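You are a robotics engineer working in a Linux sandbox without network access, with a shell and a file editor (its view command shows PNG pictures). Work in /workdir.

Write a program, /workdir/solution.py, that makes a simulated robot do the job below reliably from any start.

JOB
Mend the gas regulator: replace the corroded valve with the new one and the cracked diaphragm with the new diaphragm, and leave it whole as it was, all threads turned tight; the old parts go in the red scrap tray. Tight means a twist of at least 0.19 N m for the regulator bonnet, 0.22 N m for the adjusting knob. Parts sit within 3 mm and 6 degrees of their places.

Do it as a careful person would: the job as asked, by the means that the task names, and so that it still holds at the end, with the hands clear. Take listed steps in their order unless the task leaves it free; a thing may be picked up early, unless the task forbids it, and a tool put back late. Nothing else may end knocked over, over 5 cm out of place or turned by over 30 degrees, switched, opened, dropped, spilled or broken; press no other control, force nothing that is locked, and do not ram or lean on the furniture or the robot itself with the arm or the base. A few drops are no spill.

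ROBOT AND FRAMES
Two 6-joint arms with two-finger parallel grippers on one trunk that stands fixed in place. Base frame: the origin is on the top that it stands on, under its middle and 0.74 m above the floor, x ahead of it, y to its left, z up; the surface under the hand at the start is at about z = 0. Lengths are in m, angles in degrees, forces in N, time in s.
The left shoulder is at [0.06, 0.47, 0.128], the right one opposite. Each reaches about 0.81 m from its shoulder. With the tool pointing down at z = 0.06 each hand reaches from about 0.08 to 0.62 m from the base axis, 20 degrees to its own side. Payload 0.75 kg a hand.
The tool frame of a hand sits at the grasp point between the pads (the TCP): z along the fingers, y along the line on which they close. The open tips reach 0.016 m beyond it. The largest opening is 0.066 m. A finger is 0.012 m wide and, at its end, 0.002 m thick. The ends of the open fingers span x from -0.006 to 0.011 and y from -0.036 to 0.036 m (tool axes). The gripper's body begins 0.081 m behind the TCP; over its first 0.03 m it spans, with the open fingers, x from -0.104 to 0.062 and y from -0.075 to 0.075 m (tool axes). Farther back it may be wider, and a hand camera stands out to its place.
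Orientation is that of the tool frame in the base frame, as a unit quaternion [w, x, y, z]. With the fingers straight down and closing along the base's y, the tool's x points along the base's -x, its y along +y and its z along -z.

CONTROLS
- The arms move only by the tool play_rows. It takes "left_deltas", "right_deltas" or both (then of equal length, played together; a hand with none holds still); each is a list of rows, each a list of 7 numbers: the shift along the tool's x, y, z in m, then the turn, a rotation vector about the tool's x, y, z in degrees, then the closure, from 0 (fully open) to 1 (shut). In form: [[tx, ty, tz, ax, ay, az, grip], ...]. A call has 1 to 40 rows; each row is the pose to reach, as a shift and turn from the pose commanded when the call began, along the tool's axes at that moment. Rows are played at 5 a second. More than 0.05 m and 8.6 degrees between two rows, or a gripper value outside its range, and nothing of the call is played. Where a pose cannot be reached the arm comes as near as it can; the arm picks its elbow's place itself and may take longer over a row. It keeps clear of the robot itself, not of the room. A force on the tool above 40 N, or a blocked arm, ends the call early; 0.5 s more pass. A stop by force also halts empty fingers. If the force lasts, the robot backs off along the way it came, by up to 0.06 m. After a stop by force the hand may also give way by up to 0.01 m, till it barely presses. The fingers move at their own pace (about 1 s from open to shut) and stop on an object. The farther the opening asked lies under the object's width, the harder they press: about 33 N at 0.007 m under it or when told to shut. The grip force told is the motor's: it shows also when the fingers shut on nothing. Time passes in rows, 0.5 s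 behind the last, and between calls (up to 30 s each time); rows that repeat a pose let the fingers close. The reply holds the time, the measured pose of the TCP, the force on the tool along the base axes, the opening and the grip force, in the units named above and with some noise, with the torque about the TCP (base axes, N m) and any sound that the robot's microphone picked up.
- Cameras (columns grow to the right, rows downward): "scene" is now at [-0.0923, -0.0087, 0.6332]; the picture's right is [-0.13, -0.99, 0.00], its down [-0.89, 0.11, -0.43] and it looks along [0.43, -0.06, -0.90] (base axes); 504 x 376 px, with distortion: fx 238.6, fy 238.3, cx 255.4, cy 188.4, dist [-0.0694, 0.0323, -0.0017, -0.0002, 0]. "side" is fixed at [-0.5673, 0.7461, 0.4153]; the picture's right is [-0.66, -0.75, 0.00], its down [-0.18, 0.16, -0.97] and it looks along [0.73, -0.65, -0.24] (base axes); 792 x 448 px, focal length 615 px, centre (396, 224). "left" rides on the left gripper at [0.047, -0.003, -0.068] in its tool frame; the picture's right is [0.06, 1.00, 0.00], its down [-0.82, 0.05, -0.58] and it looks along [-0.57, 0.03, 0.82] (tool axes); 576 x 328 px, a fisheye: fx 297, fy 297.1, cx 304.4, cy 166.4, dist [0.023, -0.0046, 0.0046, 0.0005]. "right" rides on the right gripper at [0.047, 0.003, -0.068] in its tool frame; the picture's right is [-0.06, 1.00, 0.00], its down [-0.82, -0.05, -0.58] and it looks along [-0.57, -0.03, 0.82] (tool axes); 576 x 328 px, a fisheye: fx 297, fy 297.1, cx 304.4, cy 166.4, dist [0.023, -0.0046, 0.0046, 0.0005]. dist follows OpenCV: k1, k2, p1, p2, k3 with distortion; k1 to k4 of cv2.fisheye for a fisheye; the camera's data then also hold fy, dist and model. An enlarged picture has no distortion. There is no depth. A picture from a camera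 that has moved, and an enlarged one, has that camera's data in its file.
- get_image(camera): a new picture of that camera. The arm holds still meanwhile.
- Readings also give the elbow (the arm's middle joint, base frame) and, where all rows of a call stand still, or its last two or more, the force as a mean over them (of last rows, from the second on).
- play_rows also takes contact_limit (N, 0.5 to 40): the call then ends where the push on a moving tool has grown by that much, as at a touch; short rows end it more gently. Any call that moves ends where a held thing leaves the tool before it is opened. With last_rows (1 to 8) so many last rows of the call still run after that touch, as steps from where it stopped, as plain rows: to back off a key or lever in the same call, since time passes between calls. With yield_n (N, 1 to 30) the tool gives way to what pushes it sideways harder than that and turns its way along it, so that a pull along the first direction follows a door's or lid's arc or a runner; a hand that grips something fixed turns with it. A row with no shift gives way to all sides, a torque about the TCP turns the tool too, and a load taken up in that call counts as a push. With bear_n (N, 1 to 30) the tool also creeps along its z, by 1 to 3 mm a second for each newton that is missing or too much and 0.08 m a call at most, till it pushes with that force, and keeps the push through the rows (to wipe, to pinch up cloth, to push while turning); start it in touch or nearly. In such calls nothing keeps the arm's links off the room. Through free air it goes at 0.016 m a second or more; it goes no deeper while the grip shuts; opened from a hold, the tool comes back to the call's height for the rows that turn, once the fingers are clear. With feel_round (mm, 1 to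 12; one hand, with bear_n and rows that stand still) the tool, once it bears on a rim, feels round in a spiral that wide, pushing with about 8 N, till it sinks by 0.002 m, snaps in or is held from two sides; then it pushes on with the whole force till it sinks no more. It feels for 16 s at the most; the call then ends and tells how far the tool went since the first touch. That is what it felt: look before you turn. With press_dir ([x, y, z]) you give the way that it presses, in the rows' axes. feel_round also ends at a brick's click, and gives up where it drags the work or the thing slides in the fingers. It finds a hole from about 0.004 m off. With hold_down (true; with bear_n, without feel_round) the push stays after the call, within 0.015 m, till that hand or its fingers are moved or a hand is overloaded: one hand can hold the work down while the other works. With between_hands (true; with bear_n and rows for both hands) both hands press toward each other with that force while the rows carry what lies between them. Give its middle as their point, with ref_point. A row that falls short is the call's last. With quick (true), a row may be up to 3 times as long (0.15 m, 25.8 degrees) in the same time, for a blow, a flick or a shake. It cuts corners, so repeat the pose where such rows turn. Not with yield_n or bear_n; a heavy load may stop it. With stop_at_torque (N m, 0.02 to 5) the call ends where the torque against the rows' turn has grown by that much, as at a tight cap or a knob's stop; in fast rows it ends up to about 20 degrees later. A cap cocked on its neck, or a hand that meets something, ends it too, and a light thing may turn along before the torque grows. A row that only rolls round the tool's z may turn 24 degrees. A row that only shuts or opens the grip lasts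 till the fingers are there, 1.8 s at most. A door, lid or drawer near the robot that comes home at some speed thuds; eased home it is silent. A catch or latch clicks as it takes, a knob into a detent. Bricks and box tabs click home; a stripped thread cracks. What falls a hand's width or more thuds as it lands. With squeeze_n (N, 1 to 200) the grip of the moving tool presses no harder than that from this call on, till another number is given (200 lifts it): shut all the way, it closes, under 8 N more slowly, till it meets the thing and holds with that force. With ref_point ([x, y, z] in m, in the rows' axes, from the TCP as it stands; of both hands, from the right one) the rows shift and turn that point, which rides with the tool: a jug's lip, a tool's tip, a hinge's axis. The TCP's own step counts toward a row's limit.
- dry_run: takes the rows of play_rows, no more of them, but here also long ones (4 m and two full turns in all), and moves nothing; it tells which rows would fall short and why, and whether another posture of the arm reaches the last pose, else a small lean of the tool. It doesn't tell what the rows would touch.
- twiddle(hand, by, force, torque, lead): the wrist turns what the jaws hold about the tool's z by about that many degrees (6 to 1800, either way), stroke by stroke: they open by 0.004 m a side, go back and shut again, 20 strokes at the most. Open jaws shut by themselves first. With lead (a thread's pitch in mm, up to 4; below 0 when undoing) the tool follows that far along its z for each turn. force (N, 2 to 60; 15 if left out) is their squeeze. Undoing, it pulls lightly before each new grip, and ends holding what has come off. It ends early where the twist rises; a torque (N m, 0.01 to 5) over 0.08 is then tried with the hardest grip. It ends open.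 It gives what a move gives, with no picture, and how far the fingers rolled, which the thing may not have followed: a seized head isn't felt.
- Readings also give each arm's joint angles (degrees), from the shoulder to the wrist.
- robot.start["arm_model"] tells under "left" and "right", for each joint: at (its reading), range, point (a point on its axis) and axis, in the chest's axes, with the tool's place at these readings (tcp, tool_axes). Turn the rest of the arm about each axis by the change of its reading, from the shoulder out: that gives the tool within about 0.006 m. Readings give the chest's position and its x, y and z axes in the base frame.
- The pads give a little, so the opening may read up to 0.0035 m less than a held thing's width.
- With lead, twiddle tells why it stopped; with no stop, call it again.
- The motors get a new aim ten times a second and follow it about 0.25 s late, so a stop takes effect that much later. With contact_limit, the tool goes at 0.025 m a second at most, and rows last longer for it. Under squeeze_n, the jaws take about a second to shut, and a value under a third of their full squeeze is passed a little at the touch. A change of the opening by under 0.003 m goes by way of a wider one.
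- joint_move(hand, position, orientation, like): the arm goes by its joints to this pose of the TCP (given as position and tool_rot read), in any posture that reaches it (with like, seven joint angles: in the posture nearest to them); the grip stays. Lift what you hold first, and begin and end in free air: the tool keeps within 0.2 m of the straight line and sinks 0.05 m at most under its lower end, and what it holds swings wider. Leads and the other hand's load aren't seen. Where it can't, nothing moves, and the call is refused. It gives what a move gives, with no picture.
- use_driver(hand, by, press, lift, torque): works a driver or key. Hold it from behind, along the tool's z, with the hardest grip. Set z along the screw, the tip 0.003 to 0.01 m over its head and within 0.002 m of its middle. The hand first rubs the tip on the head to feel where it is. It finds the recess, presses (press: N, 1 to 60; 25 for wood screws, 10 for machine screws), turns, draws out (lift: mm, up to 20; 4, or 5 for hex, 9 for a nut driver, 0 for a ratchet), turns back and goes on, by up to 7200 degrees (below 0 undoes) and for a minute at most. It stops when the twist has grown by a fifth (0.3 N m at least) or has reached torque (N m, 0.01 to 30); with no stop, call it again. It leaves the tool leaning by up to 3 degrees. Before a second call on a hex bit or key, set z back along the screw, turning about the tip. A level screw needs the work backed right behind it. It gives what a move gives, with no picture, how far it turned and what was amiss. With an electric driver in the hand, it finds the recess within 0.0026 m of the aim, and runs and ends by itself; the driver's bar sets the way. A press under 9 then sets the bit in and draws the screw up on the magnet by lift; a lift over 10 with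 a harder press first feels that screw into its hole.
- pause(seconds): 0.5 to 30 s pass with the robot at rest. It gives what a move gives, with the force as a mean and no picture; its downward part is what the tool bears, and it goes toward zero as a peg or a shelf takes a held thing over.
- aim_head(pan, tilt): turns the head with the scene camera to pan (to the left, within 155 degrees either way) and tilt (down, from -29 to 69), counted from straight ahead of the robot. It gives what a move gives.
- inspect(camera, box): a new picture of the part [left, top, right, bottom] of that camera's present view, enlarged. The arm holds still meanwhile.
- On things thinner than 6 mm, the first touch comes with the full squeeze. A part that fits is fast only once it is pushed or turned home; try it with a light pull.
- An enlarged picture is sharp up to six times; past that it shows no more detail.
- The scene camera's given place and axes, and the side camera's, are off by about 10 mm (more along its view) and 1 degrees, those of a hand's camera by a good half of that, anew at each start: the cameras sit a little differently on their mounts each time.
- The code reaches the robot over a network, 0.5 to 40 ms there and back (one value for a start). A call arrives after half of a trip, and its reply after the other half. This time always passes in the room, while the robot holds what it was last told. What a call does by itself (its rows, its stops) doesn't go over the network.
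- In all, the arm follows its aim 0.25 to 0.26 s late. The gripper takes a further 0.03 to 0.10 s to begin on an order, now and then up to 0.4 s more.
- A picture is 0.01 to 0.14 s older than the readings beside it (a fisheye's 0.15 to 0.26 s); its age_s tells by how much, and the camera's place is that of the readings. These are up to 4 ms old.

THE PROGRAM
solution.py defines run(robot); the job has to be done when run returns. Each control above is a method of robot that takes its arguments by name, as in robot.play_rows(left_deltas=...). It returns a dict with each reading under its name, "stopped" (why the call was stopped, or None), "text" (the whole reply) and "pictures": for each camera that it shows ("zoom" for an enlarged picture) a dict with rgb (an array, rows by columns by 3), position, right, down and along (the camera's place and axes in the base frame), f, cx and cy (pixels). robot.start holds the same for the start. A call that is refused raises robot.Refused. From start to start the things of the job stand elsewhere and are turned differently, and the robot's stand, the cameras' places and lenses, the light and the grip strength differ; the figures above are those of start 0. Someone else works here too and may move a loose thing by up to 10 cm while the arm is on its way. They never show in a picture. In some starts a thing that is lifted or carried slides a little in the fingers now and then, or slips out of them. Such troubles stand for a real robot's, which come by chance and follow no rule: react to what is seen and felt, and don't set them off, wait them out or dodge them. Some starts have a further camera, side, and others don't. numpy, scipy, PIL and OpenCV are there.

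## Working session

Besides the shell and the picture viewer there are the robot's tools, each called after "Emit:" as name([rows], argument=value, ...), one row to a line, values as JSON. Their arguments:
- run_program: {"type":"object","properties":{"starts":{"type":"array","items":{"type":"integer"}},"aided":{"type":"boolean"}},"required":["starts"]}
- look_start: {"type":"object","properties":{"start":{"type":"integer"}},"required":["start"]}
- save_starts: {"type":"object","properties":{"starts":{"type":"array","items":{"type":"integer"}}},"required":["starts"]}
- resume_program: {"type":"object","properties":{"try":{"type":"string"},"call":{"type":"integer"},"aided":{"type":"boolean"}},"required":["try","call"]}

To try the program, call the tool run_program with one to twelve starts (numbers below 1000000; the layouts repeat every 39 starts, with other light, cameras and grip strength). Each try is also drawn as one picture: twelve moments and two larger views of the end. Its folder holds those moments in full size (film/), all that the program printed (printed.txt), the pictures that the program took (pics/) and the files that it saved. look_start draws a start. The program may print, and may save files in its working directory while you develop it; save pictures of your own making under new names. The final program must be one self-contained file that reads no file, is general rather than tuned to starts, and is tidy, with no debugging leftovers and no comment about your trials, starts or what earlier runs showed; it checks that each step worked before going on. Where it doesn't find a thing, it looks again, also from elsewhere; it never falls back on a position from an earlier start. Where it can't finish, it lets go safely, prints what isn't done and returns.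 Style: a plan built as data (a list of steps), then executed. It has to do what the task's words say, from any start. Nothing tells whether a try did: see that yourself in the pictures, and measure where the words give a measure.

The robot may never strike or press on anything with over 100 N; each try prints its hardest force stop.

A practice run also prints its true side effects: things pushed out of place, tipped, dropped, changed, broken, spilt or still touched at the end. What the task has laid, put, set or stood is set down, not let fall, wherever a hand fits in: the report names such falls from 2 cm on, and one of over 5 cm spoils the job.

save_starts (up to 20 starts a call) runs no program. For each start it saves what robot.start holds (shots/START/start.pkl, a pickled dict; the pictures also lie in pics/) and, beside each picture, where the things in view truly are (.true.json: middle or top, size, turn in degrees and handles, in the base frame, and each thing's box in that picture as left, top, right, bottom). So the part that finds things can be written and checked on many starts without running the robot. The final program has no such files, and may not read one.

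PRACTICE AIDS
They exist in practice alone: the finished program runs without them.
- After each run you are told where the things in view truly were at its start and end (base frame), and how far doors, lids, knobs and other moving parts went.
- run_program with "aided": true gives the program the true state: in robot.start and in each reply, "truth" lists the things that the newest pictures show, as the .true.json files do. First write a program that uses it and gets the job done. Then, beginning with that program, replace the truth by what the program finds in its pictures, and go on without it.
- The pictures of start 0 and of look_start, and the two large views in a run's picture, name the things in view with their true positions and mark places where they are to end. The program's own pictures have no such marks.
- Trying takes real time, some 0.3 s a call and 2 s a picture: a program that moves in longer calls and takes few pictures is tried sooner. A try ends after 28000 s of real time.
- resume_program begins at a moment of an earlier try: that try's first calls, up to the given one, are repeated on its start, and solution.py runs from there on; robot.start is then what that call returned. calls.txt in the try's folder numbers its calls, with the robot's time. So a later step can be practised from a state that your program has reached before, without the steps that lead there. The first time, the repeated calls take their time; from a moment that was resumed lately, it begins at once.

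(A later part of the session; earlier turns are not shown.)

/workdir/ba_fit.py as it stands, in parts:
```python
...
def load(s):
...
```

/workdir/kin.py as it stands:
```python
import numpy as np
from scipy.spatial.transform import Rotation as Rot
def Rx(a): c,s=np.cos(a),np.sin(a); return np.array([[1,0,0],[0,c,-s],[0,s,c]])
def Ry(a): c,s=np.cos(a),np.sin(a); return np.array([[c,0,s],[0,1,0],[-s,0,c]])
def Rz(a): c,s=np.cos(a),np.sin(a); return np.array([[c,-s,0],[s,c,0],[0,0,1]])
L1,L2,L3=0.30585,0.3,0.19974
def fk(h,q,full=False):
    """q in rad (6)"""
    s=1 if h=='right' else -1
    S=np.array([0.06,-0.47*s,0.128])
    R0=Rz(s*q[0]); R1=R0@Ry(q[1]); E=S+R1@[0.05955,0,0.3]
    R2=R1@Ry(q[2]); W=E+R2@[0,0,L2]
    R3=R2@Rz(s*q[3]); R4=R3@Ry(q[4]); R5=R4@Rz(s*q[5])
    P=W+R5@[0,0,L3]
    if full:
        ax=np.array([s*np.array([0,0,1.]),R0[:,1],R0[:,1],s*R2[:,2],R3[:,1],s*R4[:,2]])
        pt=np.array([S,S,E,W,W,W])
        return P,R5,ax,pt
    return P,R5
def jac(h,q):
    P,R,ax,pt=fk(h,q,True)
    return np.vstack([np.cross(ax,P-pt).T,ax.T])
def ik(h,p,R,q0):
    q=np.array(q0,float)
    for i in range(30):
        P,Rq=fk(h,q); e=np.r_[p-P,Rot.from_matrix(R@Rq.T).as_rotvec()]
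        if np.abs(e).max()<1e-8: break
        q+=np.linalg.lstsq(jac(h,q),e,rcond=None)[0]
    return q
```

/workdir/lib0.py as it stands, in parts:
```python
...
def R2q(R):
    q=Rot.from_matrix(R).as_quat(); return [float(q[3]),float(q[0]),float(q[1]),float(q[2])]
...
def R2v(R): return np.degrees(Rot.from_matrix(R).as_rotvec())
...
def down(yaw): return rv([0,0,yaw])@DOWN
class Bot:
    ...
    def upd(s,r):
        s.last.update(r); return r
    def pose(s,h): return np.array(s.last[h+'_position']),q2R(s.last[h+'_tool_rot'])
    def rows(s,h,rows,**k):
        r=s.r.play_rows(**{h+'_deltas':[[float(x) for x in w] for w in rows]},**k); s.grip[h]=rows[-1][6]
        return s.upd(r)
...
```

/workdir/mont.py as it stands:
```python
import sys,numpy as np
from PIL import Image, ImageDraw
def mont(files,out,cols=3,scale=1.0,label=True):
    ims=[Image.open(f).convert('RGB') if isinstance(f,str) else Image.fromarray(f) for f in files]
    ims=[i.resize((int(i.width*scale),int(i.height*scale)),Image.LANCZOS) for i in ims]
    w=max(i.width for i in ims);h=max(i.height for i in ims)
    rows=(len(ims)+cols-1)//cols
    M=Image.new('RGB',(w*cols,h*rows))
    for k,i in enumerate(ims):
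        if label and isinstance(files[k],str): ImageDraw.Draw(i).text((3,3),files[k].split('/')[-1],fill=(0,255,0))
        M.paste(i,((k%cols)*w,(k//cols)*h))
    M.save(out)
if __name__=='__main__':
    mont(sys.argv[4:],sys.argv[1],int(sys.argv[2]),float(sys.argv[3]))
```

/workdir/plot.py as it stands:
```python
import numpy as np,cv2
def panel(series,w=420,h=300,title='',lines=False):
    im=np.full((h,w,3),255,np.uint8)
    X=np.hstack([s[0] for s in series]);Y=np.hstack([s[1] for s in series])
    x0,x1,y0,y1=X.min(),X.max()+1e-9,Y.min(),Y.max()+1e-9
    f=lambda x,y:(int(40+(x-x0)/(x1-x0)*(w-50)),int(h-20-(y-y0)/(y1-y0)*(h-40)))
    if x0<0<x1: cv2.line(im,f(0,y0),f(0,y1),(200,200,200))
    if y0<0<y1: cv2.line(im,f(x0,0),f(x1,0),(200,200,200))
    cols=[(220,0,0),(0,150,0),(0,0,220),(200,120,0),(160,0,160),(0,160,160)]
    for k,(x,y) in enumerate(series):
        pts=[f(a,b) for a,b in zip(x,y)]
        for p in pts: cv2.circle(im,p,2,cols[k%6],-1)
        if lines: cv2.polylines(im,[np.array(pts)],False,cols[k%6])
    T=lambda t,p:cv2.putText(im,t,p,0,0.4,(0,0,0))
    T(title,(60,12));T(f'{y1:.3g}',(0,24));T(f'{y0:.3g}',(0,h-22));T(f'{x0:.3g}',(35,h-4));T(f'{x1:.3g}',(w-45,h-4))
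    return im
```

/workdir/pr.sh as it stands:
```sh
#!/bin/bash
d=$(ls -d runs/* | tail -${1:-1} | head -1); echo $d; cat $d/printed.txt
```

View /workdir/pics/m.png

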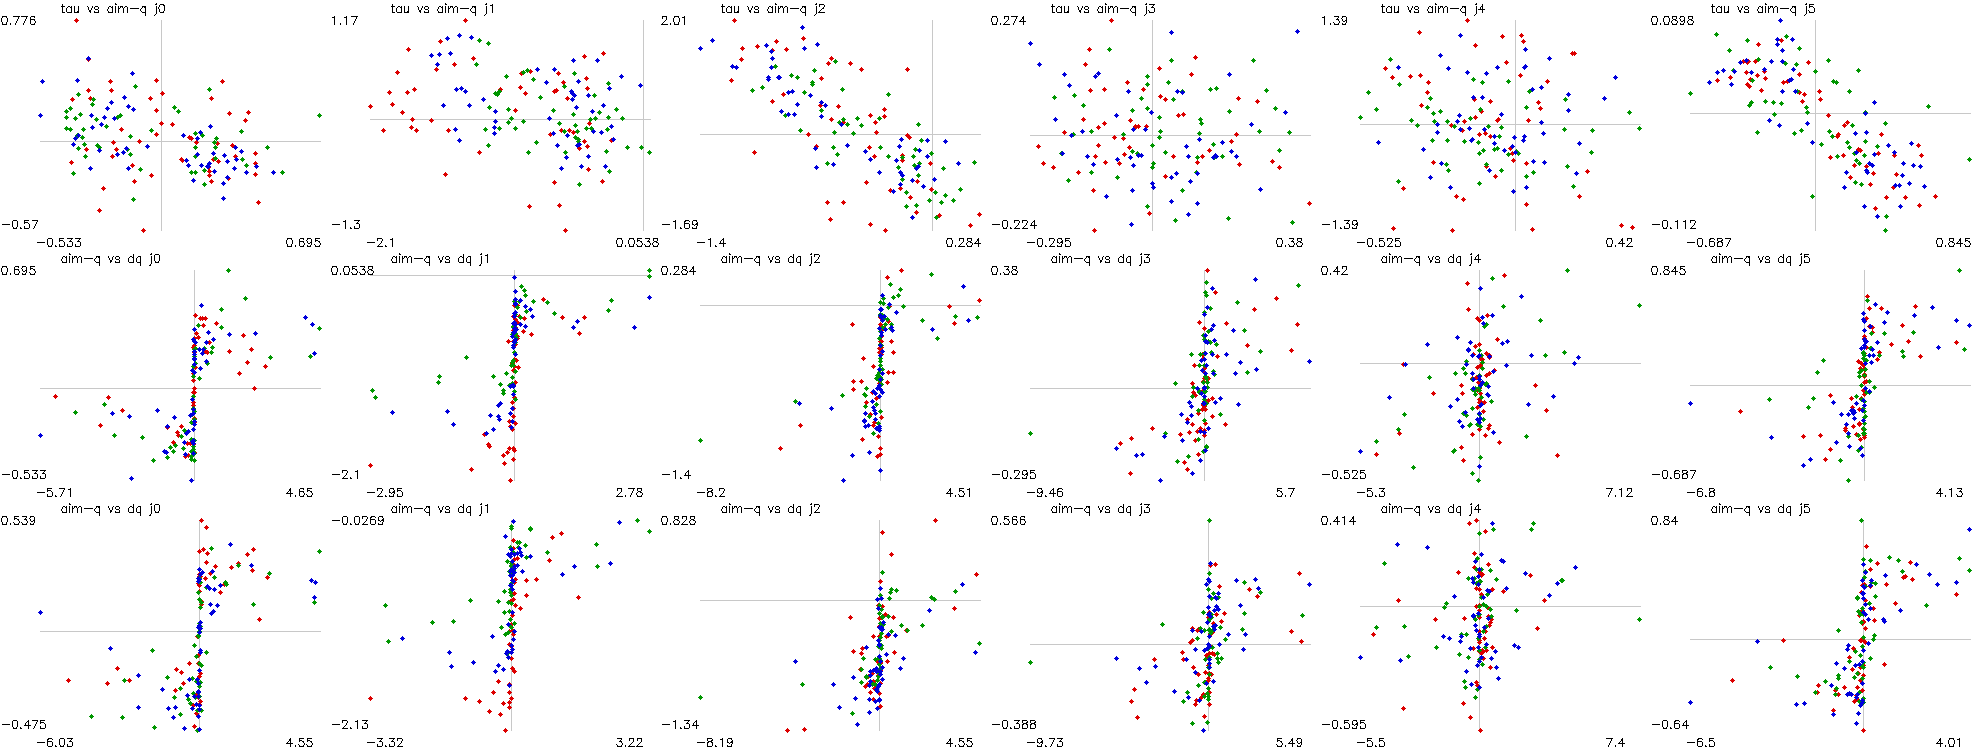

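```bash
cd /workdir; cat > /tmp/a.py <<'E'
import pickle,numpy as np,sys,glob
np.set_printoptions(suppress=True,linewidth=170,precision=2)
A=pickle.load(open('runs/006_start0/fr.pkl','rb'));B=pickle.load(open('runs/006_start2/fr.pkl','rb'))
for i in range(51,80):
    d=A[i];print(d[0][:2],np.degrees(d[1]-A[i-1][1]),np.degrees(d[2]-A[i-1][2]),np.degrees(d[1]-d[2]),np.degrees(B[i][1]-B[i][2]))
E
python3 /tmp/a.py
```

```text
jm [ -4.42 -27.41  59.88   2.66 -27.14  -3.23] [ -3.91 -26.94  59.57   2.54 -27.31  -3.37] [-0.3  -1.19  0.02 -0.01 -0.12 -0.23] [-0.47 -1.1  -0.06  0.3  -0.   -0.42]
mv [-0.2  -0.05  0.02  0.46  0.24 -0.08] [-0.09 -0.1   0.15  0.3   0.12  0.01] [-0.41 -1.13 -0.1   0.15  0.   -0.32] [-0.34 -0.84 -0.17  0.22 -0.1  -0.38]
mv [ 0.51 -0.29  1.01  0.38 -0.95  0.53] [-0.04 -0.21  0.83  0.48 -0.72 -0.03] [ 0.13 -1.21  0.08  0.06 -0.23  0.24] [-0.1  -0.95  0.1   0.57 -0.39 -0.13]
mv [ 1.33 -2.88 -2.53 -1.79 -3.15 -2.59] [ 0.99 -2.91 -1.73 -1.5  -2.91 -2.18] [ 0.47 -1.19 -0.72 -0.24 -0.47 -0.16] [ 0.24 -0.89 -1.17 -0.36 -0.1  -0.27]
mv [-0.28  0.09  0.09  0.79 -0.12  0.35] [ 0.03 -0.04 -0.03  0.29 -0.6  -0.02] [ 0.15 -1.05 -0.6   0.26  0.01  0.2 ] [-0.02 -0.78 -0.87 -0.04 -0.21  0.29]
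mv [ 0.06  0.11 -0.81 -1.34 -0.54  0.53] [ 0.01 -0.01 -0.52 -0.86 -0.32  0.11] [ 0.19 -0.92 -0.89 -0.22 -0.21  0.62] [ 0.04 -0.66 -0.85 -0.22 -0.25  0.55]
mv [ 1.76  3.74  3.21 -0.18  7.58  3.94] [ 1.26  2.77  2.59 -0.33  7.12  3.72] [ 0.7   0.05 -0.27 -0.07  0.26  0.85] [ 0.32 -0.14  0.03 -0.17 -0.06  0.48]
mv [-0.16 -0.01 -0.3   0.44  0.12 -0.03] [0.16 0.2  0.03 0.19 0.22 0.6 ] [ 0.37 -0.16 -0.6   0.18  0.16  0.22] [ 0.19 -0.31 -0.34  0.14  0.18  0.03]
mv [ 0.28  0.19 -0.29 -0.87 -0.9  -1.22] [ 0.51  0.23 -0.03 -0.66 -0.71 -0.62] [ 0.15 -0.21 -0.85 -0.03 -0.02 -0.37] [ 0.21 -0.25 -0.6  -0.19 -0.13 -0.28]
mv [-2.37  1.76 -3.81  2.38 -1.47 -3.41] [-1.93  1.92 -3.89  2.3  -1.1  -3.69] [-0.29 -0.37 -0.77  0.05 -0.39 -0.1 ] [-0.46 -0.49 -0.87  0.28 -0.01 -0.2 ]
pa [0. 0. 0. 0. 0. 0.] [-0.09  0.04 -0.19  0.01  0.03 -0.1 ] [-0.19 -0.4  -0.59  0.04 -0.42  0.  ] [-0.32 -0.55 -0.78  0.12  0.11 -0.11]
mv [ 0.06 -0.2   0.36 -0.18  0.03  0.21] [-0.02  0.04 -0.02 -0.04 -0.32 -0.03] [-0.11 -0.64 -0.21 -0.1  -0.07  0.24] [-0.07 -0.72 -0.42 -0.06  0.12  0.29]
mv [-0.3  -0.75 -0.37  0.53 -0.06  0.16] [-0.03 -0.27 -0.    0.09 -0.02  0.41] [-0.39 -1.12 -0.58  0.34 -0.11 -0.02] [-0.24 -1.36 -0.76  0.23 -0.12  0.37]
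mv [-2.84 -1.54  4.87 -0.56  3.02  1.19] [-2.96 -1.56  4.39 -0.29  2.72  0.79] [-0.27 -1.1  -0.1   0.07  0.19  0.39] [-0.24 -1.05 -0.44 -0.22  0.4   0.58]
mv [-0.31 -0.29  0.35 -0.02  0.3   0.14] [-0.35 -0.22  0.43  0.1   0.32  0.25] [-0.24 -1.18 -0.18 -0.05  0.18  0.27] [-0.3  -1.1  -0.25 -0.07  0.17  0.4 ]
mv [ 1.14  0.53 -0.26  0.19  0.76 -0.87] [ 0.66 -0.04  0.07  0.11  0.55 -0.23] [ 0.24 -0.6  -0.52  0.03  0.38 -0.36] [ 0.26 -0.57 -0.47  0.07  0.13 -0.24]
mv [ 4.24  1.04  0.43 -0.65 -4.27 -1.09] [ 4.29  0.83 -0.   -0.73 -3.59 -0.91] [ 0.19 -0.4  -0.09  0.11 -0.3  -0.54] [ 0.14 -0.35 -0.1   0.03  0.21 -0.35]
mv [ 0.02 -0.11  0.03 -0.15  0.09  0.35] [ 0.05  0.01  0.01  0.01  0.02 -0.09] [ 0.15 -0.52 -0.07 -0.05 -0.23 -0.1 ] [ 0.15 -0.46 -0.17 -0.14  0.18  0.2 ]
mv [-0.92  0.39 -1.39 -1.51 -0.08  0.  ] [-0.48  0.24 -0.75 -1.58 -0.17 -0.19] [-0.28 -0.37 -0.72  0.02 -0.14  0.09] [-0.33 -0.4  -0.71 -0.26 -0.2   0.21]
mv [-1.12 -3.71 -0.72  2.32  1.9   1.67] [-1.   -2.83 -0.71  2.15  2.09  1.55] [-0.4  -1.25 -0.72  0.19 -0.33  0.21] [-0.22 -1.24 -0.8   0.14 -0.02  0.56]
pa [0. 0. 0. 0. 0. 0.] [-0.04  0.02 -0.16  0.17 -0.21  0.04] [-0.35 -1.28 -0.56  0.02 -0.12  0.17] [-0.12 -1.15 -0.62  0.05 -0.04  0.48]
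mv [ 0.16 -0.18 -0.06 -0.13  0.21 -0.3 ] [-0.05 -0.42  0.01  0.07  0.11 -0.19] [-0.15 -1.03 -0.63 -0.19 -0.02  0.07] [ 0.02 -1.18 -0.6  -0.02  0.12  0.17]
mv [-0.58  0.24  1.25  0.27  0.21 -0.24] [-0.38  0.02  0.45  0.01  0.28 -0.01] [-0.35 -0.82  0.17  0.07 -0.1  -0.16] [-0.48 -0.86  0.11  0.07 -0.   -0.05]
mv [ 1.72  2.56  2.39  0.27 -4.83 -0.39] [ 1.01  2.    2.31  0.2  -4.58 -0.11] [ 0.36 -0.26  0.25  0.15 -0.35 -0.45] [ 0.23 -0.27  0.01  0.21 -0.1  -0.45]
mv [-0.3  -0.23  0.38  0.24 -0.37  0.53] [-0.01  0.01  0.56  0.1  -0.44  0.01] [ 0.07 -0.49  0.07  0.3  -0.28  0.08] [-0.03 -0.48  0.29 -0.08 -0.4   0.17]
mv [ 0.17 -0.4   0.27 -0.05 -0.54 -1.36] [ 0.19 -0.02  0.36  0.01 -0.59 -0.6 ] [ 0.06 -0.88 -0.02  0.24 -0.23 -0.69] [ 0.12 -0.87  0.08  0.14 -0.14 -0.25]
mv [-1.98  0.33 -9.27  0.25  4.05  1.03] [-1.5  -0.01 -8.2   0.38  3.76 -0.  ] [-0.42 -0.54 -1.09  0.12  0.05  0.34] [-0.09 -0.44 -1.01 -0.06  0.12  0.84]
mv [ 0.03 -0.05 -0.25 -0.11  0.41 -0.44] [-0.09  0.02 -0.31  0.02  0.28  0.02] [-0.3  -0.61 -1.03 -0.01  0.17 -0.11] [-0.02 -0.53 -0.85  0.06 -0.05 -0.  ]
mv [ 0.17  0.08 -0.5  -0.31 -0.98 -0.6 ] [ 0.   -0.   -0.71 -0.31 -0.32 -0.24] [-0.13 -0.53 -0.82 -0.01 -0.5  -0.47] [ 0.15 -0.51 -0.6  -0.2  -0.36 -0.27]
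```

```bash
cd /workdir; cat lib0.py kin.py > solution.py; cat >> solution.py <<'E'
np.set_printoptions(suppress=True,linewidth=170,precision=2)
def run(robot):
    b=Bot(robot); h='right'
    def meas():
        l=b.last; q=np.radians(np.delete(l[h+'_joint angles'],2)); p,R=b.pose(h)
        J=jac(h,q);P,Rq=fk(h,q)
        A=np.vstack([J[:3]/0.00006,J[3:]/0.0008,np.eye(6)/0.0005]);e=np.r_[(p-P)/0.00006,np.radians(R2v(R@Rq.T))/0.0008,np.zeros(6)]
        return q+np.linalg.lstsq(A,e,rcond=None)[0]
    R=down(60);P=np.array([0.2,-0.2,0.1])
    b.upd(robot.joint_move(hand=h,position=list(P),orientation=R2q(R)))
    qa=ik(h,P,R,meas())
    def series(tag,f,n=14):
        Q=[]
        for i in range(n): f(i);Q.append(np.degrees(meas()-qa))
        Q=np.array(Q);print(tag,'t',b.last['time'],'std',Q.std(0));print('   j4',Q[:,4]);print('   j3',Q[:,3])
    series('pause',lambda i:b.upd(robot.pause(seconds=0.5)))
    series('zero1',lambda i:b.rows(h,[[0,0,0,0,0,0,0]]))
    series('zero6',lambda i:b.rows(h,[[0,0,0,0,0,0,0]]*6))
    series('tiny1',lambda i:b.rows(h,[[0,0,1e-5,0,0,0,0]]))
    series('outback',lambda i:b.rows(h,[[0,0,-.003,0,0,0,0],[0,0,0,0,0,0,0]]))
    series('outback+hold',lambda i:b.rows(h,[[0,0,-.003,0,0,0,0]]+[[0,0,0,0,0,0,0]]*5))
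    series('outback30+hold',lambda i:b.rows(h,[[0,0,-.03,0,0,0,0]]+[[0,0,0,0,0,0,0]]*5))
    series('pause',lambda i:b.upd(robot.pause(seconds=0.5)))
    series('limit',lambda i:b.rows(h,[[0,0,-.003,0,0,0,0],[0,0,0,0,0,0,0]],contact_limit=20))
E
```

```text
(no output)
```

Emit:
run_program(starts=[0])

```text
start 0: the program ran to its end; ended at 149 s after 127 calls; force stops 0; side effects: none; picture: runs/007_start0/film.png
truly, at the start (base frame, m): regulator body middle [0.25, -0.026, 0.036], turned -94.0 degrees; new valve middle [0.059, 0.146, 0.011], turned 126.0 degrees; new diaphragm middle [0.302, 0.129, 0.01], turned 146.0 degrees; regulator bonnet middle [0.242, -0.025, 0.093], turned -94.0 degrees; adjusting knob middle [0.242, -0.025, 0.133], turned -94.0 degrees; scrap tray top [0.33, -0.28, 0.004], turned -83.0 degrees; regulator leaflet middle [0.532, 0.031, 0.133], turned -92.0 degrees; service board middle [0.254, 0.269, 0.005], turned -92.0 degrees; red scrap tray middle [0.33, -0.28, 0.014], turned -83.0 degrees
truly, at the end (base frame, m): regulator body middle [0.25, -0.026, 0.036], turned -94.0 degrees; new valve middle [0.059, 0.146, 0.011], turned 126.0 degrees; new diaphragm middle [0.302, 0.129, 0.01], turned 146.0 degrees; regulator bonnet middle [0.242, -0.025, 0.093], turned -94.0 degrees; adjusting knob middle [0.242, -0.025, 0.133], turned -94.0 degrees; scrap tray top [0.33, -0.28, 0.004], turned -83.0 degrees; red scrap tray middle [0.33, -0.28, 0.014], turned -83.0 degrees; regulator leaflet middle [0.532, 0.031, 0.133], turned -92.0 degrees; service board middle [0.254, 0.269, 0.005], turned -92.0 degrees
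pause t 16.0 std [0.03 0.04 0.06 0.01 0.02 0.02]
   j4 [0.34 0.31 0.31 0.33 0.32 0.31 0.28 0.28 0.29 0.29 0.3  0.3  0.32 0.32]
   j3 [0.2  0.21 0.21 0.21 0.19 0.2  0.2  0.21 0.2  0.21 0.21 0.21 0.23 0.23]
zero1 t 26.1 std [0.02 0.02 0.02 0.01 0.01 0.01]
   j4 [0.33 0.3  0.3  0.3  0.3  0.3  0.3  0.3  0.3  0.31 0.32 0.32 0.32 0.32]
   j3 [0.21 0.21 0.21 0.22 0.22 0.22 0.2  0.2  0.2  0.2  0.2  0.21 0.21 0.21]
zero6 t 50.2 std [0.02 0.05 0.03 0.01 0.04 0.05]
   j4 [0.32 0.31 0.31 0.31 0.27 0.27 0.25 0.23 0.23 0.24 0.24 0.23 0.23 0.23]
   j3 [0.21 0.2  0.19 0.19 0.19 0.2  0.19 0.19 0.19 0.19 0.19 0.19 0.19 0.17]
tiny1 t 60.3 std [0.   0.01 0.   0.   0.   0.  ]
   j4 [0.23 0.23 0.23 0.23 0.23 0.23 0.23 0.24 0.24 0.24 0.24 0.24 0.24 0.24]
   j3 [0.17 0.17 0.17 0.17 0.17 0.17 0.17 0.17 0.17 0.17 0.17 0.17 0.17 0.17]
outback t 73.3 std [0.01 0.02 0.03 0.01 0.07 0.01]
   j4 [0.41 0.23 0.23 0.4  0.22 0.29 0.3  0.29 0.32 0.32 0.32 0.32 0.33 0.5 ]
   j3 [0.21 0.18 0.17 0.2  0.21 0.19 0.19 0.2  0.2  0.19 0.19 0.19 0.19 0.19]
outback+hold t 97.4 std [0.01 0.02 0.02 0.01 0.1  0.02]
   j4 [0.31 0.49 0.3  0.12 0.11 0.11 0.31 0.31 0.32 0.32 0.3  0.35 0.36 0.33]
   j3 [0.17 0.2  0.21 0.2  0.2  0.2  0.21 0.21 0.21 0.2  0.21 0.21 0.2  0.21]
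outback30+hold t 121.5 std [0.02 0.14 0.14 0.03 0.21 0.01]
   j4 [ 0.24  0.29  0.62  0.38  0.49  0.33  0.27  0.12 -0.08  0.01 -0.16  0.12  0.17  0.36]
   j3 [0.24 0.21 0.24 0.23 0.24 0.24 0.18 0.18 0.18 0.18 0.17 0.17 0.17 0.16]
pause t 135.7 std [0.02 0.04 0.07 0.02 0.02 0.01]
   j4 [0.35 0.32 0.32 0.32 0.32 0.29 0.29 0.3  0.32 0.32 0.32 0.33 0.35 0.31]
   j3 [0.15 0.16 0.15 0.17 0.16 0.11 0.11 0.12 0.12 0.12 0.12 0.12 0.16 0.16]
limit t 148.6 std [0.02 0.03 0.03 0.01 0.1  0.  ]
   j4 [0.33 0.33 0.33 0.32 0.32 0.15 0.31 0.15 0.25 0.13 0.21 0.19 0.18 0.  ]
   j3 [0.16 0.13 0.13 0.13 0.13 0.11 0.13 0.12 0.13 0.11 0.11 0.11 0.11 0.1 ]
```

```bash
cd /workdir; ./pr.sh | head -14
```

```text
runs/007_start0
pause t 16.0 std [0.03 0.04 0.06 0.01 0.02 0.02]
   j4 [0.34 0.31 0.31 0.33 0.32 0.31 0.28 0.28 0.29 0.29 0.3  0.3  0.32 0.32]
   j3 [0.2  0.21 0.21 0.21 0.19 0.2  0.2  0.21 0.2  0.21 0.21 0.21 0.23 0.23]
zero1 t 26.1 std [0.02 0.02 0.02 0.01 0.01 0.01]
   j4 [0.33 0.3  0.3  0.3  0.3  0.3  0.3  0.3  0.3  0.31 0.32 0.32 0.32 0.32]
   j3 [0.21 0.21 0.21 0.22 0.22 0.22 0.2  0.2  0.2  0.2  0.2  0.21 0.21 0.21]
zero6 t 50.2 std [0.02 0.05 0.03 0.01 0.04 0.05]
   j4 [0.32 0.31 0.31 0.31 0.27 0.27 0.25 0.23 0.23 0.24 0.24 0.23 0.23 0.23]
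   j3 [0.21 0.2  0.19 0.19 0.19 0.2  0.19 0.19 0.19 0.19 0.19 0.19 0.19 0.17]
tiny1 t 60.3 std [0.   0.01 0.   0.   0.   0.  ]
   j4 [0.23 0.23 0.23 0.23 0.23 0.23 0.23 0.24 0.24 0.24 0.24 0.24 0.24 0.24]
   j3 [0.17 0.17 0.17 0.17 0.17 0.17 0.17 0.17 0.17 0.17 0.17 0.17 0.17 0.17]
outback t 73.3 std [0.01 0.02 0.03 0.01 0.07 0.01]
```

```bash
cd /workdir
cat > /tmp/a.py <<'E'
import pickle,numpy as np,sys,glob
sys.path.insert(0,'/workdir')
from plot import *; from mont import mont
from kin import *
P=[]
for f in sorted(glob.glob('runs/006_start*/fr.pkl')):
    D=pickle.load(open(f,'rb'))
    k=np.cumsum([d[0]=='jm' for d in D]);qa,q,t=[np.array([d[i] for d in D]) for i in (1,2,3)]
    e=np.degrees(qa-q);dq=np.degrees(np.diff(q,axis=0,prepend=q[:1]));dq[[d[0]=='jm' for d in D]]=0
    tt=[]
    for a,b in zip(q,t):
        w=np.linalg.solve(jac('right',a).T,b);Pp,R,ax,pt=fk('right',a,True)
        tt.append(np.cross(ax[:3],pt[3]-pt[:3])@w[:3])
    tt=np.array(tt)
    P+=[panel([(e[k==m,j],tt[k==m,j]) for m in (1,2,3)],300,220,title=f'tau vs aim-q j{j}') for j in range(3)]
    P+=[panel([(np.clip(dq[k==m,j],-1,1),tt[k==m,j]) for m in (1,2,3)],300,220,title=f'tau vs dq j{j}') for j in range(3)]
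mont(P,'pics/m.png',6,1)
E
python3 /tmp/a.py
```

```text
(no output)
```

View /workdir/pics/m.png

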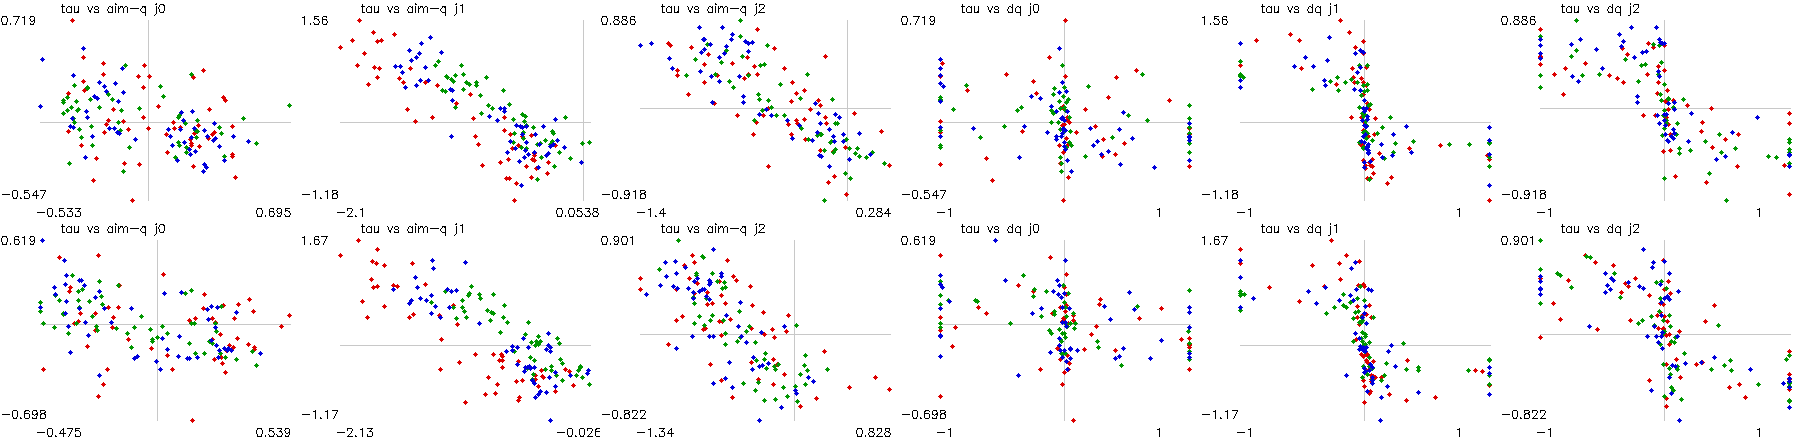

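```bash
cd /workdir; mkdir -p src; cat > src/a_base.py <<'E'
import math

import cv2
import numpy as np
from scipy import ndimage
from scipy.optimize import least_squares
from scipy.spatial.transform import Rotation

MM = 0.001
UP = np.array([0.0, 0.0, 1.0])


class Failed(Exception):
    """A step that cannot be finished."""


# ---------------------------------------------------------------- geometry

def unit(v):
    v = np.asarray(v, float)
    return v / np.maximum(np.linalg.norm(v, axis=-1, keepdims=True), 1e-12)


def norm(v):
    return float(np.linalg.norm(v))


def turn(vector):
    """Rotation matrix of a rotation vector in degrees."""
    return Rotation.from_rotvec(np.radians(vector)).as_matrix()


def turn_of(matrix):
    """Rotation vector, in degrees, of a rotation matrix."""
    return np.degrees(Rotation.from_matrix(matrix).as_rotvec())


def angle(a, b):
    return math.degrees(math.acos(np.clip(unit(a) @ unit(b), -1, 1)))


def wrap(degrees, period=360.0):
    return (degrees + period / 2) % period - period / 2


def heading(v):
    return math.degrees(math.atan2(v[1], v[0]))


def toward(degrees):
    return np.array([math.cos(math.radians(degrees)), math.sin(math.radians(degrees)), 0.0])


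def at(point, z):
    return np.array([point[0], point[1], z])


def swing(a, b):
    """The shortest rotation that takes direction a to direction b."""
    across = np.cross(a, b)
    if norm(across) < 1e-9:
        across = np.cross(a, [0.6, 0.8, 0.01])
    return turn(unit(across) * angle(a, b))


def pointing(yaw, lean=0.0):
    """Fingers down, the camera looking toward yaw; lean swings the fingertips toward yaw."""
    return turn([0, 0, yaw]) @ turn([0, -lean, 0]) @ np.diag([-1.0, 1.0, -1.0])


def rot_y(a):
    c, s = math.cos(a), math.sin(a)
    return np.array([[c, 0, s], [0, 1, 0], [-s, 0, c]])


def rot_z(a):
    c, s = math.cos(a), math.sin(a)
    return np.array([[c, -s, 0], [s, c, 0], [0, 0, 1]])

E
cat > src/b_arm.py <<'E'

# ---------------------------------------------------------------- the arms

UPPER_ARM = np.array([0.05955, 0.0, 0.3])
FOREARM, HAND = 0.3, 0.19974
TIP = 0.016
OPENING = 0.066
JOINT_RANGE = np.radians([[-170, -100, 12, -120, -100, -170], [170, 68, 165, 120, 123, 170]])
DEAD_BAND = np.radians([0.26, 0.46, 0.38, 0.11, 0.02, 0.32])
MOUNT_AXES = {
    "right": [[-0.0591, -0.816, -0.5751], [0.9983, -0.0484, -0.0339], [-0.0002, -0.5761, 0.8174]],
    "left": [[0.062, -0.8164, -0.5742], [0.9981, 0.0509, 0.0354], [0.0003, -0.5753, 0.8179]],
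}


class Chain:
    """Kinematics of one arm, with the errors of its joints' zeros and of its camera's mount."""

    def __init__(self, hand):
        self.hand = hand
        self.side = 1 if hand == "right" else -1
        self.shoulder = np.array([0.06, -0.47 * self.side, 0.128])
        self.mount_place = np.array([0.04707, 0.0028 * self.side, -0.0684])
        self.mount_axes = Rotation.from_matrix(MOUNT_AXES[hand]).as_matrix()
        self.errors = np.zeros(12)

    def links(self, q):
        """TCP, tool axes, joint axes and points on them at the joint angles q."""
        s = self.side
        waist = rot_z(s * q[0])
        upper = waist @ rot_y(q[1])
        elbow = self.shoulder + upper @ UPPER_ARM
        fore = upper @ rot_y(q[2])
        wrist = elbow + FOREARM * fore[:, 2]
        rolled = fore @ rot_z(s * q[3])
        tool = rolled @ rot_y(q[4]) @ rot_z(s * q[5])
        axes = np.array([s * UP, waist[:, 1], waist[:, 1], s * fore[:, 2], rolled[:, 1], s * tool[:, 2]])
        points = np.array([self.shoulder, self.shoulder, elbow, wrist, wrist, wrist])
        return wrist + HAND * tool[:, 2], tool, axes, points

    def jacobian(self, q):
        tcp, _, axes, points = self.links(q)
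        return np.vstack([np.cross(axes, tcp - points).T, axes.T])

    def tool(self, q, errors=None):
        """True pose of the tool at the joint readings q."""
        errors = self.errors if errors is None else errors
        return self.links(q + errors[:6])[:2]

    def camera(self, q, errors=None):
        """True pose of the hand's camera at the joint readings q."""
        errors = self.errors if errors is None else errors
        tcp, tool = self.tool(q, errors)
        return (tcp + tool @ (self.mount_place + errors[6:9]),
                tool @ Rotation.from_rotvec(errors[9:]).as_matrix() @ self.mount_axes)

    def solve(self, tcp, tool):
        """Joint readings that truly give this pose, or None where there are none."""
        s = self.side
        wrist = tcp - HAND * tool[:, 2] - self.shoulder
        upper, span = norm(UPPER_ARM), norm(wrist)
        bend = (span ** 2 - upper ** 2 - FOREARM ** 2) / (2 * upper * FOREARM)
        if abs(bend) >= 1:
            return None
        bend, offset = math.acos(bend), math.atan2(UPPER_ARM[0], UPPER_ARM[2])
        q0 = s * math.atan2(wrist[1], wrist[0])
        q1 = (math.atan2(norm(wrist[:2]), wrist[2]) - offset
              - math.atan2(FOREARM * math.sin(bend), upper + FOREARM * math.cos(bend)))
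        q2 = bend + offset
        rest = (rot_z(s * q0) @ rot_y(q1 + q2)).T @ tool
        q = np.array([q0, q1, q2, s * math.atan2(rest[1, 2], rest[0, 2]), math.acos(np.clip(rest[2, 2], -1, 1)),
                      s * math.atan2(rest[2, 1], -rest[2, 0])]) - self.errors[:6]
        inside = np.all((JOINT_RANGE[0] < q) & (q < JOINT_RANGE[1])) and bend > math.radians(10)
        return q if inside else None

    def sag(self, q):
        """How far each motor's aim has to lead its joint to bear the arm's weight."""
        _, tool, axes, points = self.links(q)
        shoulder, elbow, wrist = points[1:4]
        masses = [(0.8, shoulder + 0.68 * (elbow - shoulder), 1), (0.73, elbow + 0.62 * (wrist - elbow), 2),
                  (0.8, wrist + 0.1 * tool[:, 2], 5)]
        load = [sum(axes[j] @ np.cross(place - points[j], 9.81 * mass * UP) for mass, place, link in masses if link >= j)
                for j in range(6)]
        return np.radians([0, 0.17, 0.15, 0.5, 0.5, 0]) * load


class Arm(Chain):
    """One arm, moved in true coordinates. The motors' aim leads each joint by its sag and friction."""

    def __init__(self, robot, hand):
        super().__init__(hand)
        self.robot = robot
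        self.closure = 0.0
        self.read(robot.start)
        self.lose_aim()

    def read(self, reply):
        name = self.hand + "_"
        q = np.radians(np.delete(reply[name + "joint angles"], 2))
        w, x, y, z = reply[name + "tool_rot"]
        tcp, tool = self.links(q)[:2]
        miss = np.r_[reply[name + "position"] - tcp,
                     Rotation.from_matrix(Rotation.from_quat([x, y, z, w]).as_matrix() @ tool.T).as_rotvec()]
        weight = 1 / np.array([6e-5] * 3 + [8e-4] * 3)
        system = np.vstack([self.jacobian(q) * weight[:, None], np.eye(6) / 5e-4])
        self.q = q + np.linalg.lstsq(system, np.r_[miss * weight, np.zeros(6)], rcond=None)[0]
        self.width = reply[name + "width"]
        self.force = np.array(reply[name + "contact_force"])
        self.torque = np.array(reply[name + "ft_torque"])
        self.reply = reply

    def lose_aim(self):
        """After a call that moves the arm by itself, take the aim to be in the middle of the friction."""
        self.aim = self.q + self.sag(self.q)
        self.drift = np.zeros(6)

    @property
    def tcp(self):
        return self.tool(self.q)[0]

    @property
    def axes(self):
        return self.tool(self.q)[1]

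    def call(self, control, **arguments):
        """A control after which the motors' aim is not known."""
        self.read(getattr(self.robot, control)(**arguments))
        self.lose_aim()
        return self.reply

    def play(self, aims, closures=None, **options):
        """Plays joint aims as rows."""
        closures = [self.closure] * len(aims) if closures is None else closures
        for first in range(0, len(aims), 40):
            origin, frame = self.links(self.aim)[:2]
            rows = []
            for aim, closure in zip(aims[first:first + 40], closures[first:first + 40]):
                tcp, tool = self.links(aim)[:2]
                rows.append([float(v) for v in (*frame.T @ (tcp - origin), *turn_of(frame.T @ tool), closure)])
            self.read(self.robot.play_rows(**{self.hand + "_deltas": rows}, **options))
            self.aim, self.closure = aim, closure
            if self.reply["stopped"]:
                self.lose_aim()
                return False
        return True

    def follow(self, joints, hold=2, free=True, **options):
        """Moves through joint readings. In free air, the rest of the error refines the aim's lead."""
        before = last = self.q
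        lead = np.clip(self.aim - last - self.sag(last) - self.drift, -DEAD_BAND, DEAD_BAND)
        aims = []
        for q in joints:
            lead = np.clip(lead + 12 * (q - last), -DEAD_BAND, DEAD_BAND)
            aims.append(q + self.sag(q) + self.drift + lead)
            last = q
        if not self.play(aims + aims[-1:] * hold, **options):
            return False
        if free:
            slack = self.aim - self.q - self.sag(self.q)
            moved = (np.abs(self.q - before) > np.radians(0.06)) & (np.abs(lead) > 0.9 * DEAD_BAND)
            if len(joints) < 3:
                moved &= (self.q - before) * lead > 0
            self.drift = np.where(moved, slack - lead, np.clip(self.drift, slack - DEAD_BAND, slack + DEAD_BAND))
        return True

    def line(self, start, end, step=0.03):
        """Joint readings along the straight line between two poses, the tool rolling within its range."""
        first, last = self.solve(*start), self.solve(*end)
        if last is None:
            return None
        first = self.q if first is None else first
        roll = last[5] - first[5]
        lean = start[1][:, 2], end[1][:, 2]
        count = 1 + int(max(norm(end[0] - start[0]) / step, np.abs(last - first).sum() / math.radians(400 * step),
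                            (abs(math.degrees(roll)) + abs(math.degrees(last[0] - first[0])) + angle(*lean)) / 7))
        joints = []
        for k in np.arange(1, count + 1) / count:
            blend = self.tool(first + k * (last - first))[1]
            tool = swing(blend[:, 2], unit(lean[0] + k * (lean[1] - lean[0]))) @ blend
            joints.append(self.solve(start[0] + k * (end[0] - start[0]), tool))
        return None if any(q is None for q in joints) else joints

    def move(self, tcp, tool=None, step=0.03, **options):
        tool = self.axes if tool is None else tool
        joints = self.line(self.tool(self.q), (np.asarray(tcp), tool), step)
        if joints is None:
            raise Failed(f"the {self.hand} arm cannot reach {np.round(tcp, 3)}")
        return self.follow(joints, **options)

    def settle(self, tcp, tool, within=0.5 * MM, tries=8):
        """Small corrections until the TCP is where it should be."""
        goal = self.solve(tcp, tool)
        for _ in range(tries):
            miss = tcp - self.tcp
            if goal is None or (norm(miss * [1, 1, 0.5]) < within and norm(turn_of(tool @ self.axes.T)) < 0.8):
                return True
            step = goal - self.q
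            step[np.abs(step) < np.radians([0.03, 0.08, 0.08, 0.1, 0, 0.4])] = 0
            jacobian = self.jacobian(self.q)[:3]
            step[3:5] += np.clip(np.linalg.lstsq(jacobian[:, 3:5], miss - jacobian @ step, rcond=None)[0], -0.004, 0.004)
            self.follow([self.q + step], hold=2)
        return False

    def open_to(self, width, **options):
        closure = float(np.clip(1 - width / OPENING, 0, 1))
        self.play([self.aim] * 2, [closure] * 2, **options)

E
cat > dev.py <<'E'
import pickle
np.set_printoptions(suppress=True,linewidth=170,precision=2)
def show(a,tag=''):
    p,R=a.tool(a.q)
    print(tag,'t',a.reply['time'],p*1000,'tilt',np.degrees(R[:2,2]),'yaw %.1f'%heading(-R[:,0]),'F',a.force,'T',a.torque,'w %.1f'%(a.width*1000),a.reply[a.hand+'_gripper_force'],a.reply['stopped'] or '')
def extra(r):
    keys=('time','left','right','chest','head')
    return ' | '.join(l for l in r['text'].split('\n') if not l.startswith(keys))
def truth(r,names=None):
    for t in r.get('truth',[]):
        if any(k in t['name'] for k in (names or ['valve','diaph','bonnet','knob','spring','ring','button','body'])): print('   T',t['name'],t.get('centre'),t.get('size'),'yaw',t.get('yaw'),'tilt',t.get('tilt'),t.get('foot_top_z'))
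CAL0={'right':[1.26,0,.7,-2.52,-.33,-6.68,-2.4,-.59,1.17,-.31,.14,-.26],'left':[-.71,-.06,-.13,1.18,2,1.93,-4.76,4.41,4.78,-.24,.39,-.31]}
def cal(a,e):
    e=np.array(e,float);a.errors=np.r_[np.radians(e[:6]),e[6:9]/1000,np.radians(e[9:])]
SHOTS=[]
def look(robot,a,pt,size,tag=''):
    """zoom of hand camera on a point"""
    C,R=a.camera(a.q);v=R.T@(np.array(pt)-C);t=math.atan2(norm(v[:2]),v[2]);uv=np.array([304.4,166.4])+297*t*unit(v[:2])
    r=297*size/2/norm(v)
    box=[int(max(0,uv[0]-r)),int(max(0,uv[1]-r)),int(min(576,uv[0]+r)),int(min(328,uv[1]+r))]
    rep=robot.inspect(camera=a.hand,box=box);p=dict(rep['pictures']['zoom']);p.update(C=C,R=R,tag=tag,tool=a.tool(a.q),width=a.width,truth=rep.get('truth'))
    SHOTS.append(p);pickle.dump(SHOTS,open('shots.pkl','wb'));return rep
def watch(a,pt,dist,yaw,elev):
    """pose with the hand camera looking at pt"""
    R=pointing(yaw,90-elev-35+0)
    return np.array(pt)-dist*(R@a.mount_axes[:,2])-R@a.mount_place,R
E
cat > exp.py <<'E'
def run(robot):
    r,l=Arm(robot,'right'),Arm(robot,'left');cal(r,CAL0['right']);cal(l,CAL0['left'])
    c=np.array([0.242,-0.025,0])
    l.move([0.2,0.3,0.25],pointing(-60));show(l)
    p,R=watch(l,at(c,0.12),0.26,-72,5);l.move(p,R);show(l)
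    R=pointing(68)
    r.move(at(c,0.19),R);show(r)
    for z in (0.19,0.18,0.175,0.17):
        t0=r.reply['time'];r.move(at(c,z),R);show(r,'mv');r.settle(at(c,z),R);show(r,'st')
    look(robot,r,at(c,0.149),0.1);look(robot,l,at(c,0.15),0.12);look(robot,l,at(c,0.07),0.15)
    r.open_to(0.02);show(r);look(robot,l,at(c,0.17),0.07)
    r.open_to(0.05);show(r)
    R=pointing(158);r.move(at(c,0.175),R);r.settle(at(c,0.175),R);show(r)
    look(robot,r,at(c,0.149),0.1);look(robot,l,at(c,0.17),0.07)
E
cat > mk.sh <<'E'
#!/bin/bash
cd /workdir; cat src/*.py dev.py ${1:-exp.py} > solution.py; python3 -m py_compile solution.py
E
chmod +x mk.sh; ./mk.sh
```

```text
(no output)
```

Emit:
run_program(starts=[0], aided=true)

```text
start 0: the program ran to its end; ended at 50 s after 41 calls; force stops 0; side effects: none; picture: runs/008_start0/film.png
truly, at the start (base frame, m): regulator body middle [0.25, -0.026, 0.036], turned -94.0 degrees; new valve middle [0.059, 0.146, 0.011], turned 126.0 degrees; new diaphragm middle [0.302, 0.129, 0.01], turned 146.0 degrees; regulator bonnet middle [0.242, -0.025, 0.093], turned -94.0 degrees; adjusting knob middle [0.242, -0.025, 0.133], turned -94.0 degrees; scrap tray top [0.33, -0.28, 0.004], turned -83.0 degrees; regulator leaflet middle [0.532, 0.031, 0.133], turned -92.0 degrees; service board middle [0.254, 0.269, 0.005], turned -92.0 degrees; red scrap tray middle [0.33, -0.28, 0.014], turned -83.0 degrees
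truly, at the end (base frame, m): regulator body middle [0.25, -0.026, 0.036], turned -94.0 degrees; new valve middle [0.059, 0.146, 0.011], turned 126.0 degrees; new diaphragm middle [0.302, 0.129, 0.01], turned 146.0 degrees; regulator bonnet middle [0.242, -0.025, 0.093], turned -94.0 degrees; adjusting knob middle [0.242, -0.025, 0.133], turned -94.0 degrees; scrap tray top [0.33, -0.28, 0.004], turned -83.0 degrees; service board middle [0.254, 0.269, 0.005], turned -92.0 degrees; regulator leaflet middle [0.532, 0.031, 0.133], turned -92.0 degrees; red scrap tray middle [0.33, -0.28, 0.014], turned -83.0 degrees
 t 4.0 [200.15 298.58 249.07] tilt [0.17 0.02] yaw -60.0 F [ 0.1 -3.6  2.4] T [-0.02  0.01  0.08] w 66.0 0.1 
 t 8.1 [183.27 140.78 132.12] tilt [ 13.43 -41.3 ] yaw -72.3 F [ 0.5 -0.4  1.1] T [0.04 0.06 0.02] w 66.0 0.0 
 t 10.8 [242.18 -25.67 188.54] tilt [-0.18  0.01] yaw 68.0 F [-1.5 -4.9 -1.5] T [-0.01  0.01 -0.04] w 66.0 0.0 
mv t 11.9 [242.19 -25.68 188.74] tilt [-0.12  0.  ] yaw 68.0 F [-1.6 -4.9 -1.7] T [0.06 0.   0.04] w 66.0 0.1 
st t 20.9 [241.88 -25.53 191.04] tilt [-0.07  0.  ] yaw 67.8 F [-0.8 -1.  -2.4] T [ 0.03 -0.04  0.04] w 66.0 0.0 
mv t 22.1 [241.93 -24.5  180.54] tilt [-0.04  0.14] yaw 68.1 F [2.  4.9 1.8] T [ 0.03  0.04 -0.06] w 66.0 0.0 
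st t 23.2 [241.73 -24.9  180.03] tilt [-0.07  0.03] yaw 68.1 F [2.3 5.2 1.4] T [-0.01  0.07 -0.03] w 66.0 0.0 
mv t 24.3 [243.13 -26.14 173.5 ] tilt [ 0.29 -0.29] yaw 67.7 F [3.3 5.2 1.3] T [-0.05 -0.02  0.05] w 66.0 0.1 
st t 27.7 [241.79 -24.77 175.26] tilt [-0.04  0.12] yaw 67.7 F [0.4 1.6 2.4] T [-0.07 -0.02  0.04] w 66.0 0.0 
mv t 28.8 [241.86 -25.   168.76] tilt [0.03 0.06] yaw 68.3 F [1.3 1.9 2.2] T [-0.05  0.08 -0.07] w 66.0 0.1 
st t 34.4 [241.99 -25.22 169.94] tilt [ 0.02 -0.04] yaw 67.7 F [0.1 1.3 0.2] T [0.02 0.   0.03] w 66.0 0.1 
 t 36.0 [240.92 -25.01 169.81] tilt [-0.22  0.  ] yaw 67.7 F [0.  0.6 0.4] T [ 0.02 -0.07  0.04] w 19.8 0.1 
 t 37.4 [241.31 -25.32 169.63] tilt [-0.12 -0.06] yaw 67.7 F [0.8 1.8 0.9] T [-0.02  0.03  0.07] w 49.9 0.0 
 t 49.9 [243.02 -25.24 176.98] tilt [ 0.29 -0.08] yaw 158.2 F [-2.9 -6.  -0.8] T [ 0.07  0.04 -0.03] w 49.9 0.0
```

```bash
cd /workdir; cat > view.py <<'E'
import sys,glob,pickle,numpy as np,cv2
exec(open('src/a_base.py').read())
from mont import mont
def proj(p,X):
    v=(np.atleast_2d(X)-p['C'])@p['R'];return v[:,:2]/v[:,2:]*p['f']+[p['cx'],p['cy']]
def last(n=1): return sorted(glob.glob('runs/*'))[-n]
def shots(d=None): return pickle.load(open((d or last())+'/shots.pkl','rb'))
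def circ(im,p,c,r,col=(0,255,0)):
    a=np.linspace(0,2*np.pi,90);u=proj(p,np.array(c)+r*np.c_[np.cos(a),np.sin(a),0*a])
    cv2.polylines(im,[np.round((u-.5)*16).astype(np.int32)],True,col,1,cv2.LINE_AA,4)
if __name__=='__main__':
    S=shots(sys.argv[3] if len(sys.argv)>3 else None);ims=[]
    for i,p in enumerate(S):
        im=p['rgb'].copy();cv2.putText(im,f"{i} {p['tag']}",(4,20),0,.7,(0,255,0),2);ims.append(im)
    mont(ims,'pics/m.png',int(sys.argv[1]),float(sys.argv[2]))
E
cat > /tmp/a.py <<'E'
import sys;sys.path.insert(0,'.')
from view import *
ims=[]
for p in shots():
    im=p['rgb'].copy();circ(im,p,[.242,-.025,.149],.018);circ(im,p,[.242,-.025,.059],.030);ims.append(im)
mont(ims,'pics/m.png',3,0.9)
E
python3 /tmp/a.py
```

```text
(no output)
```

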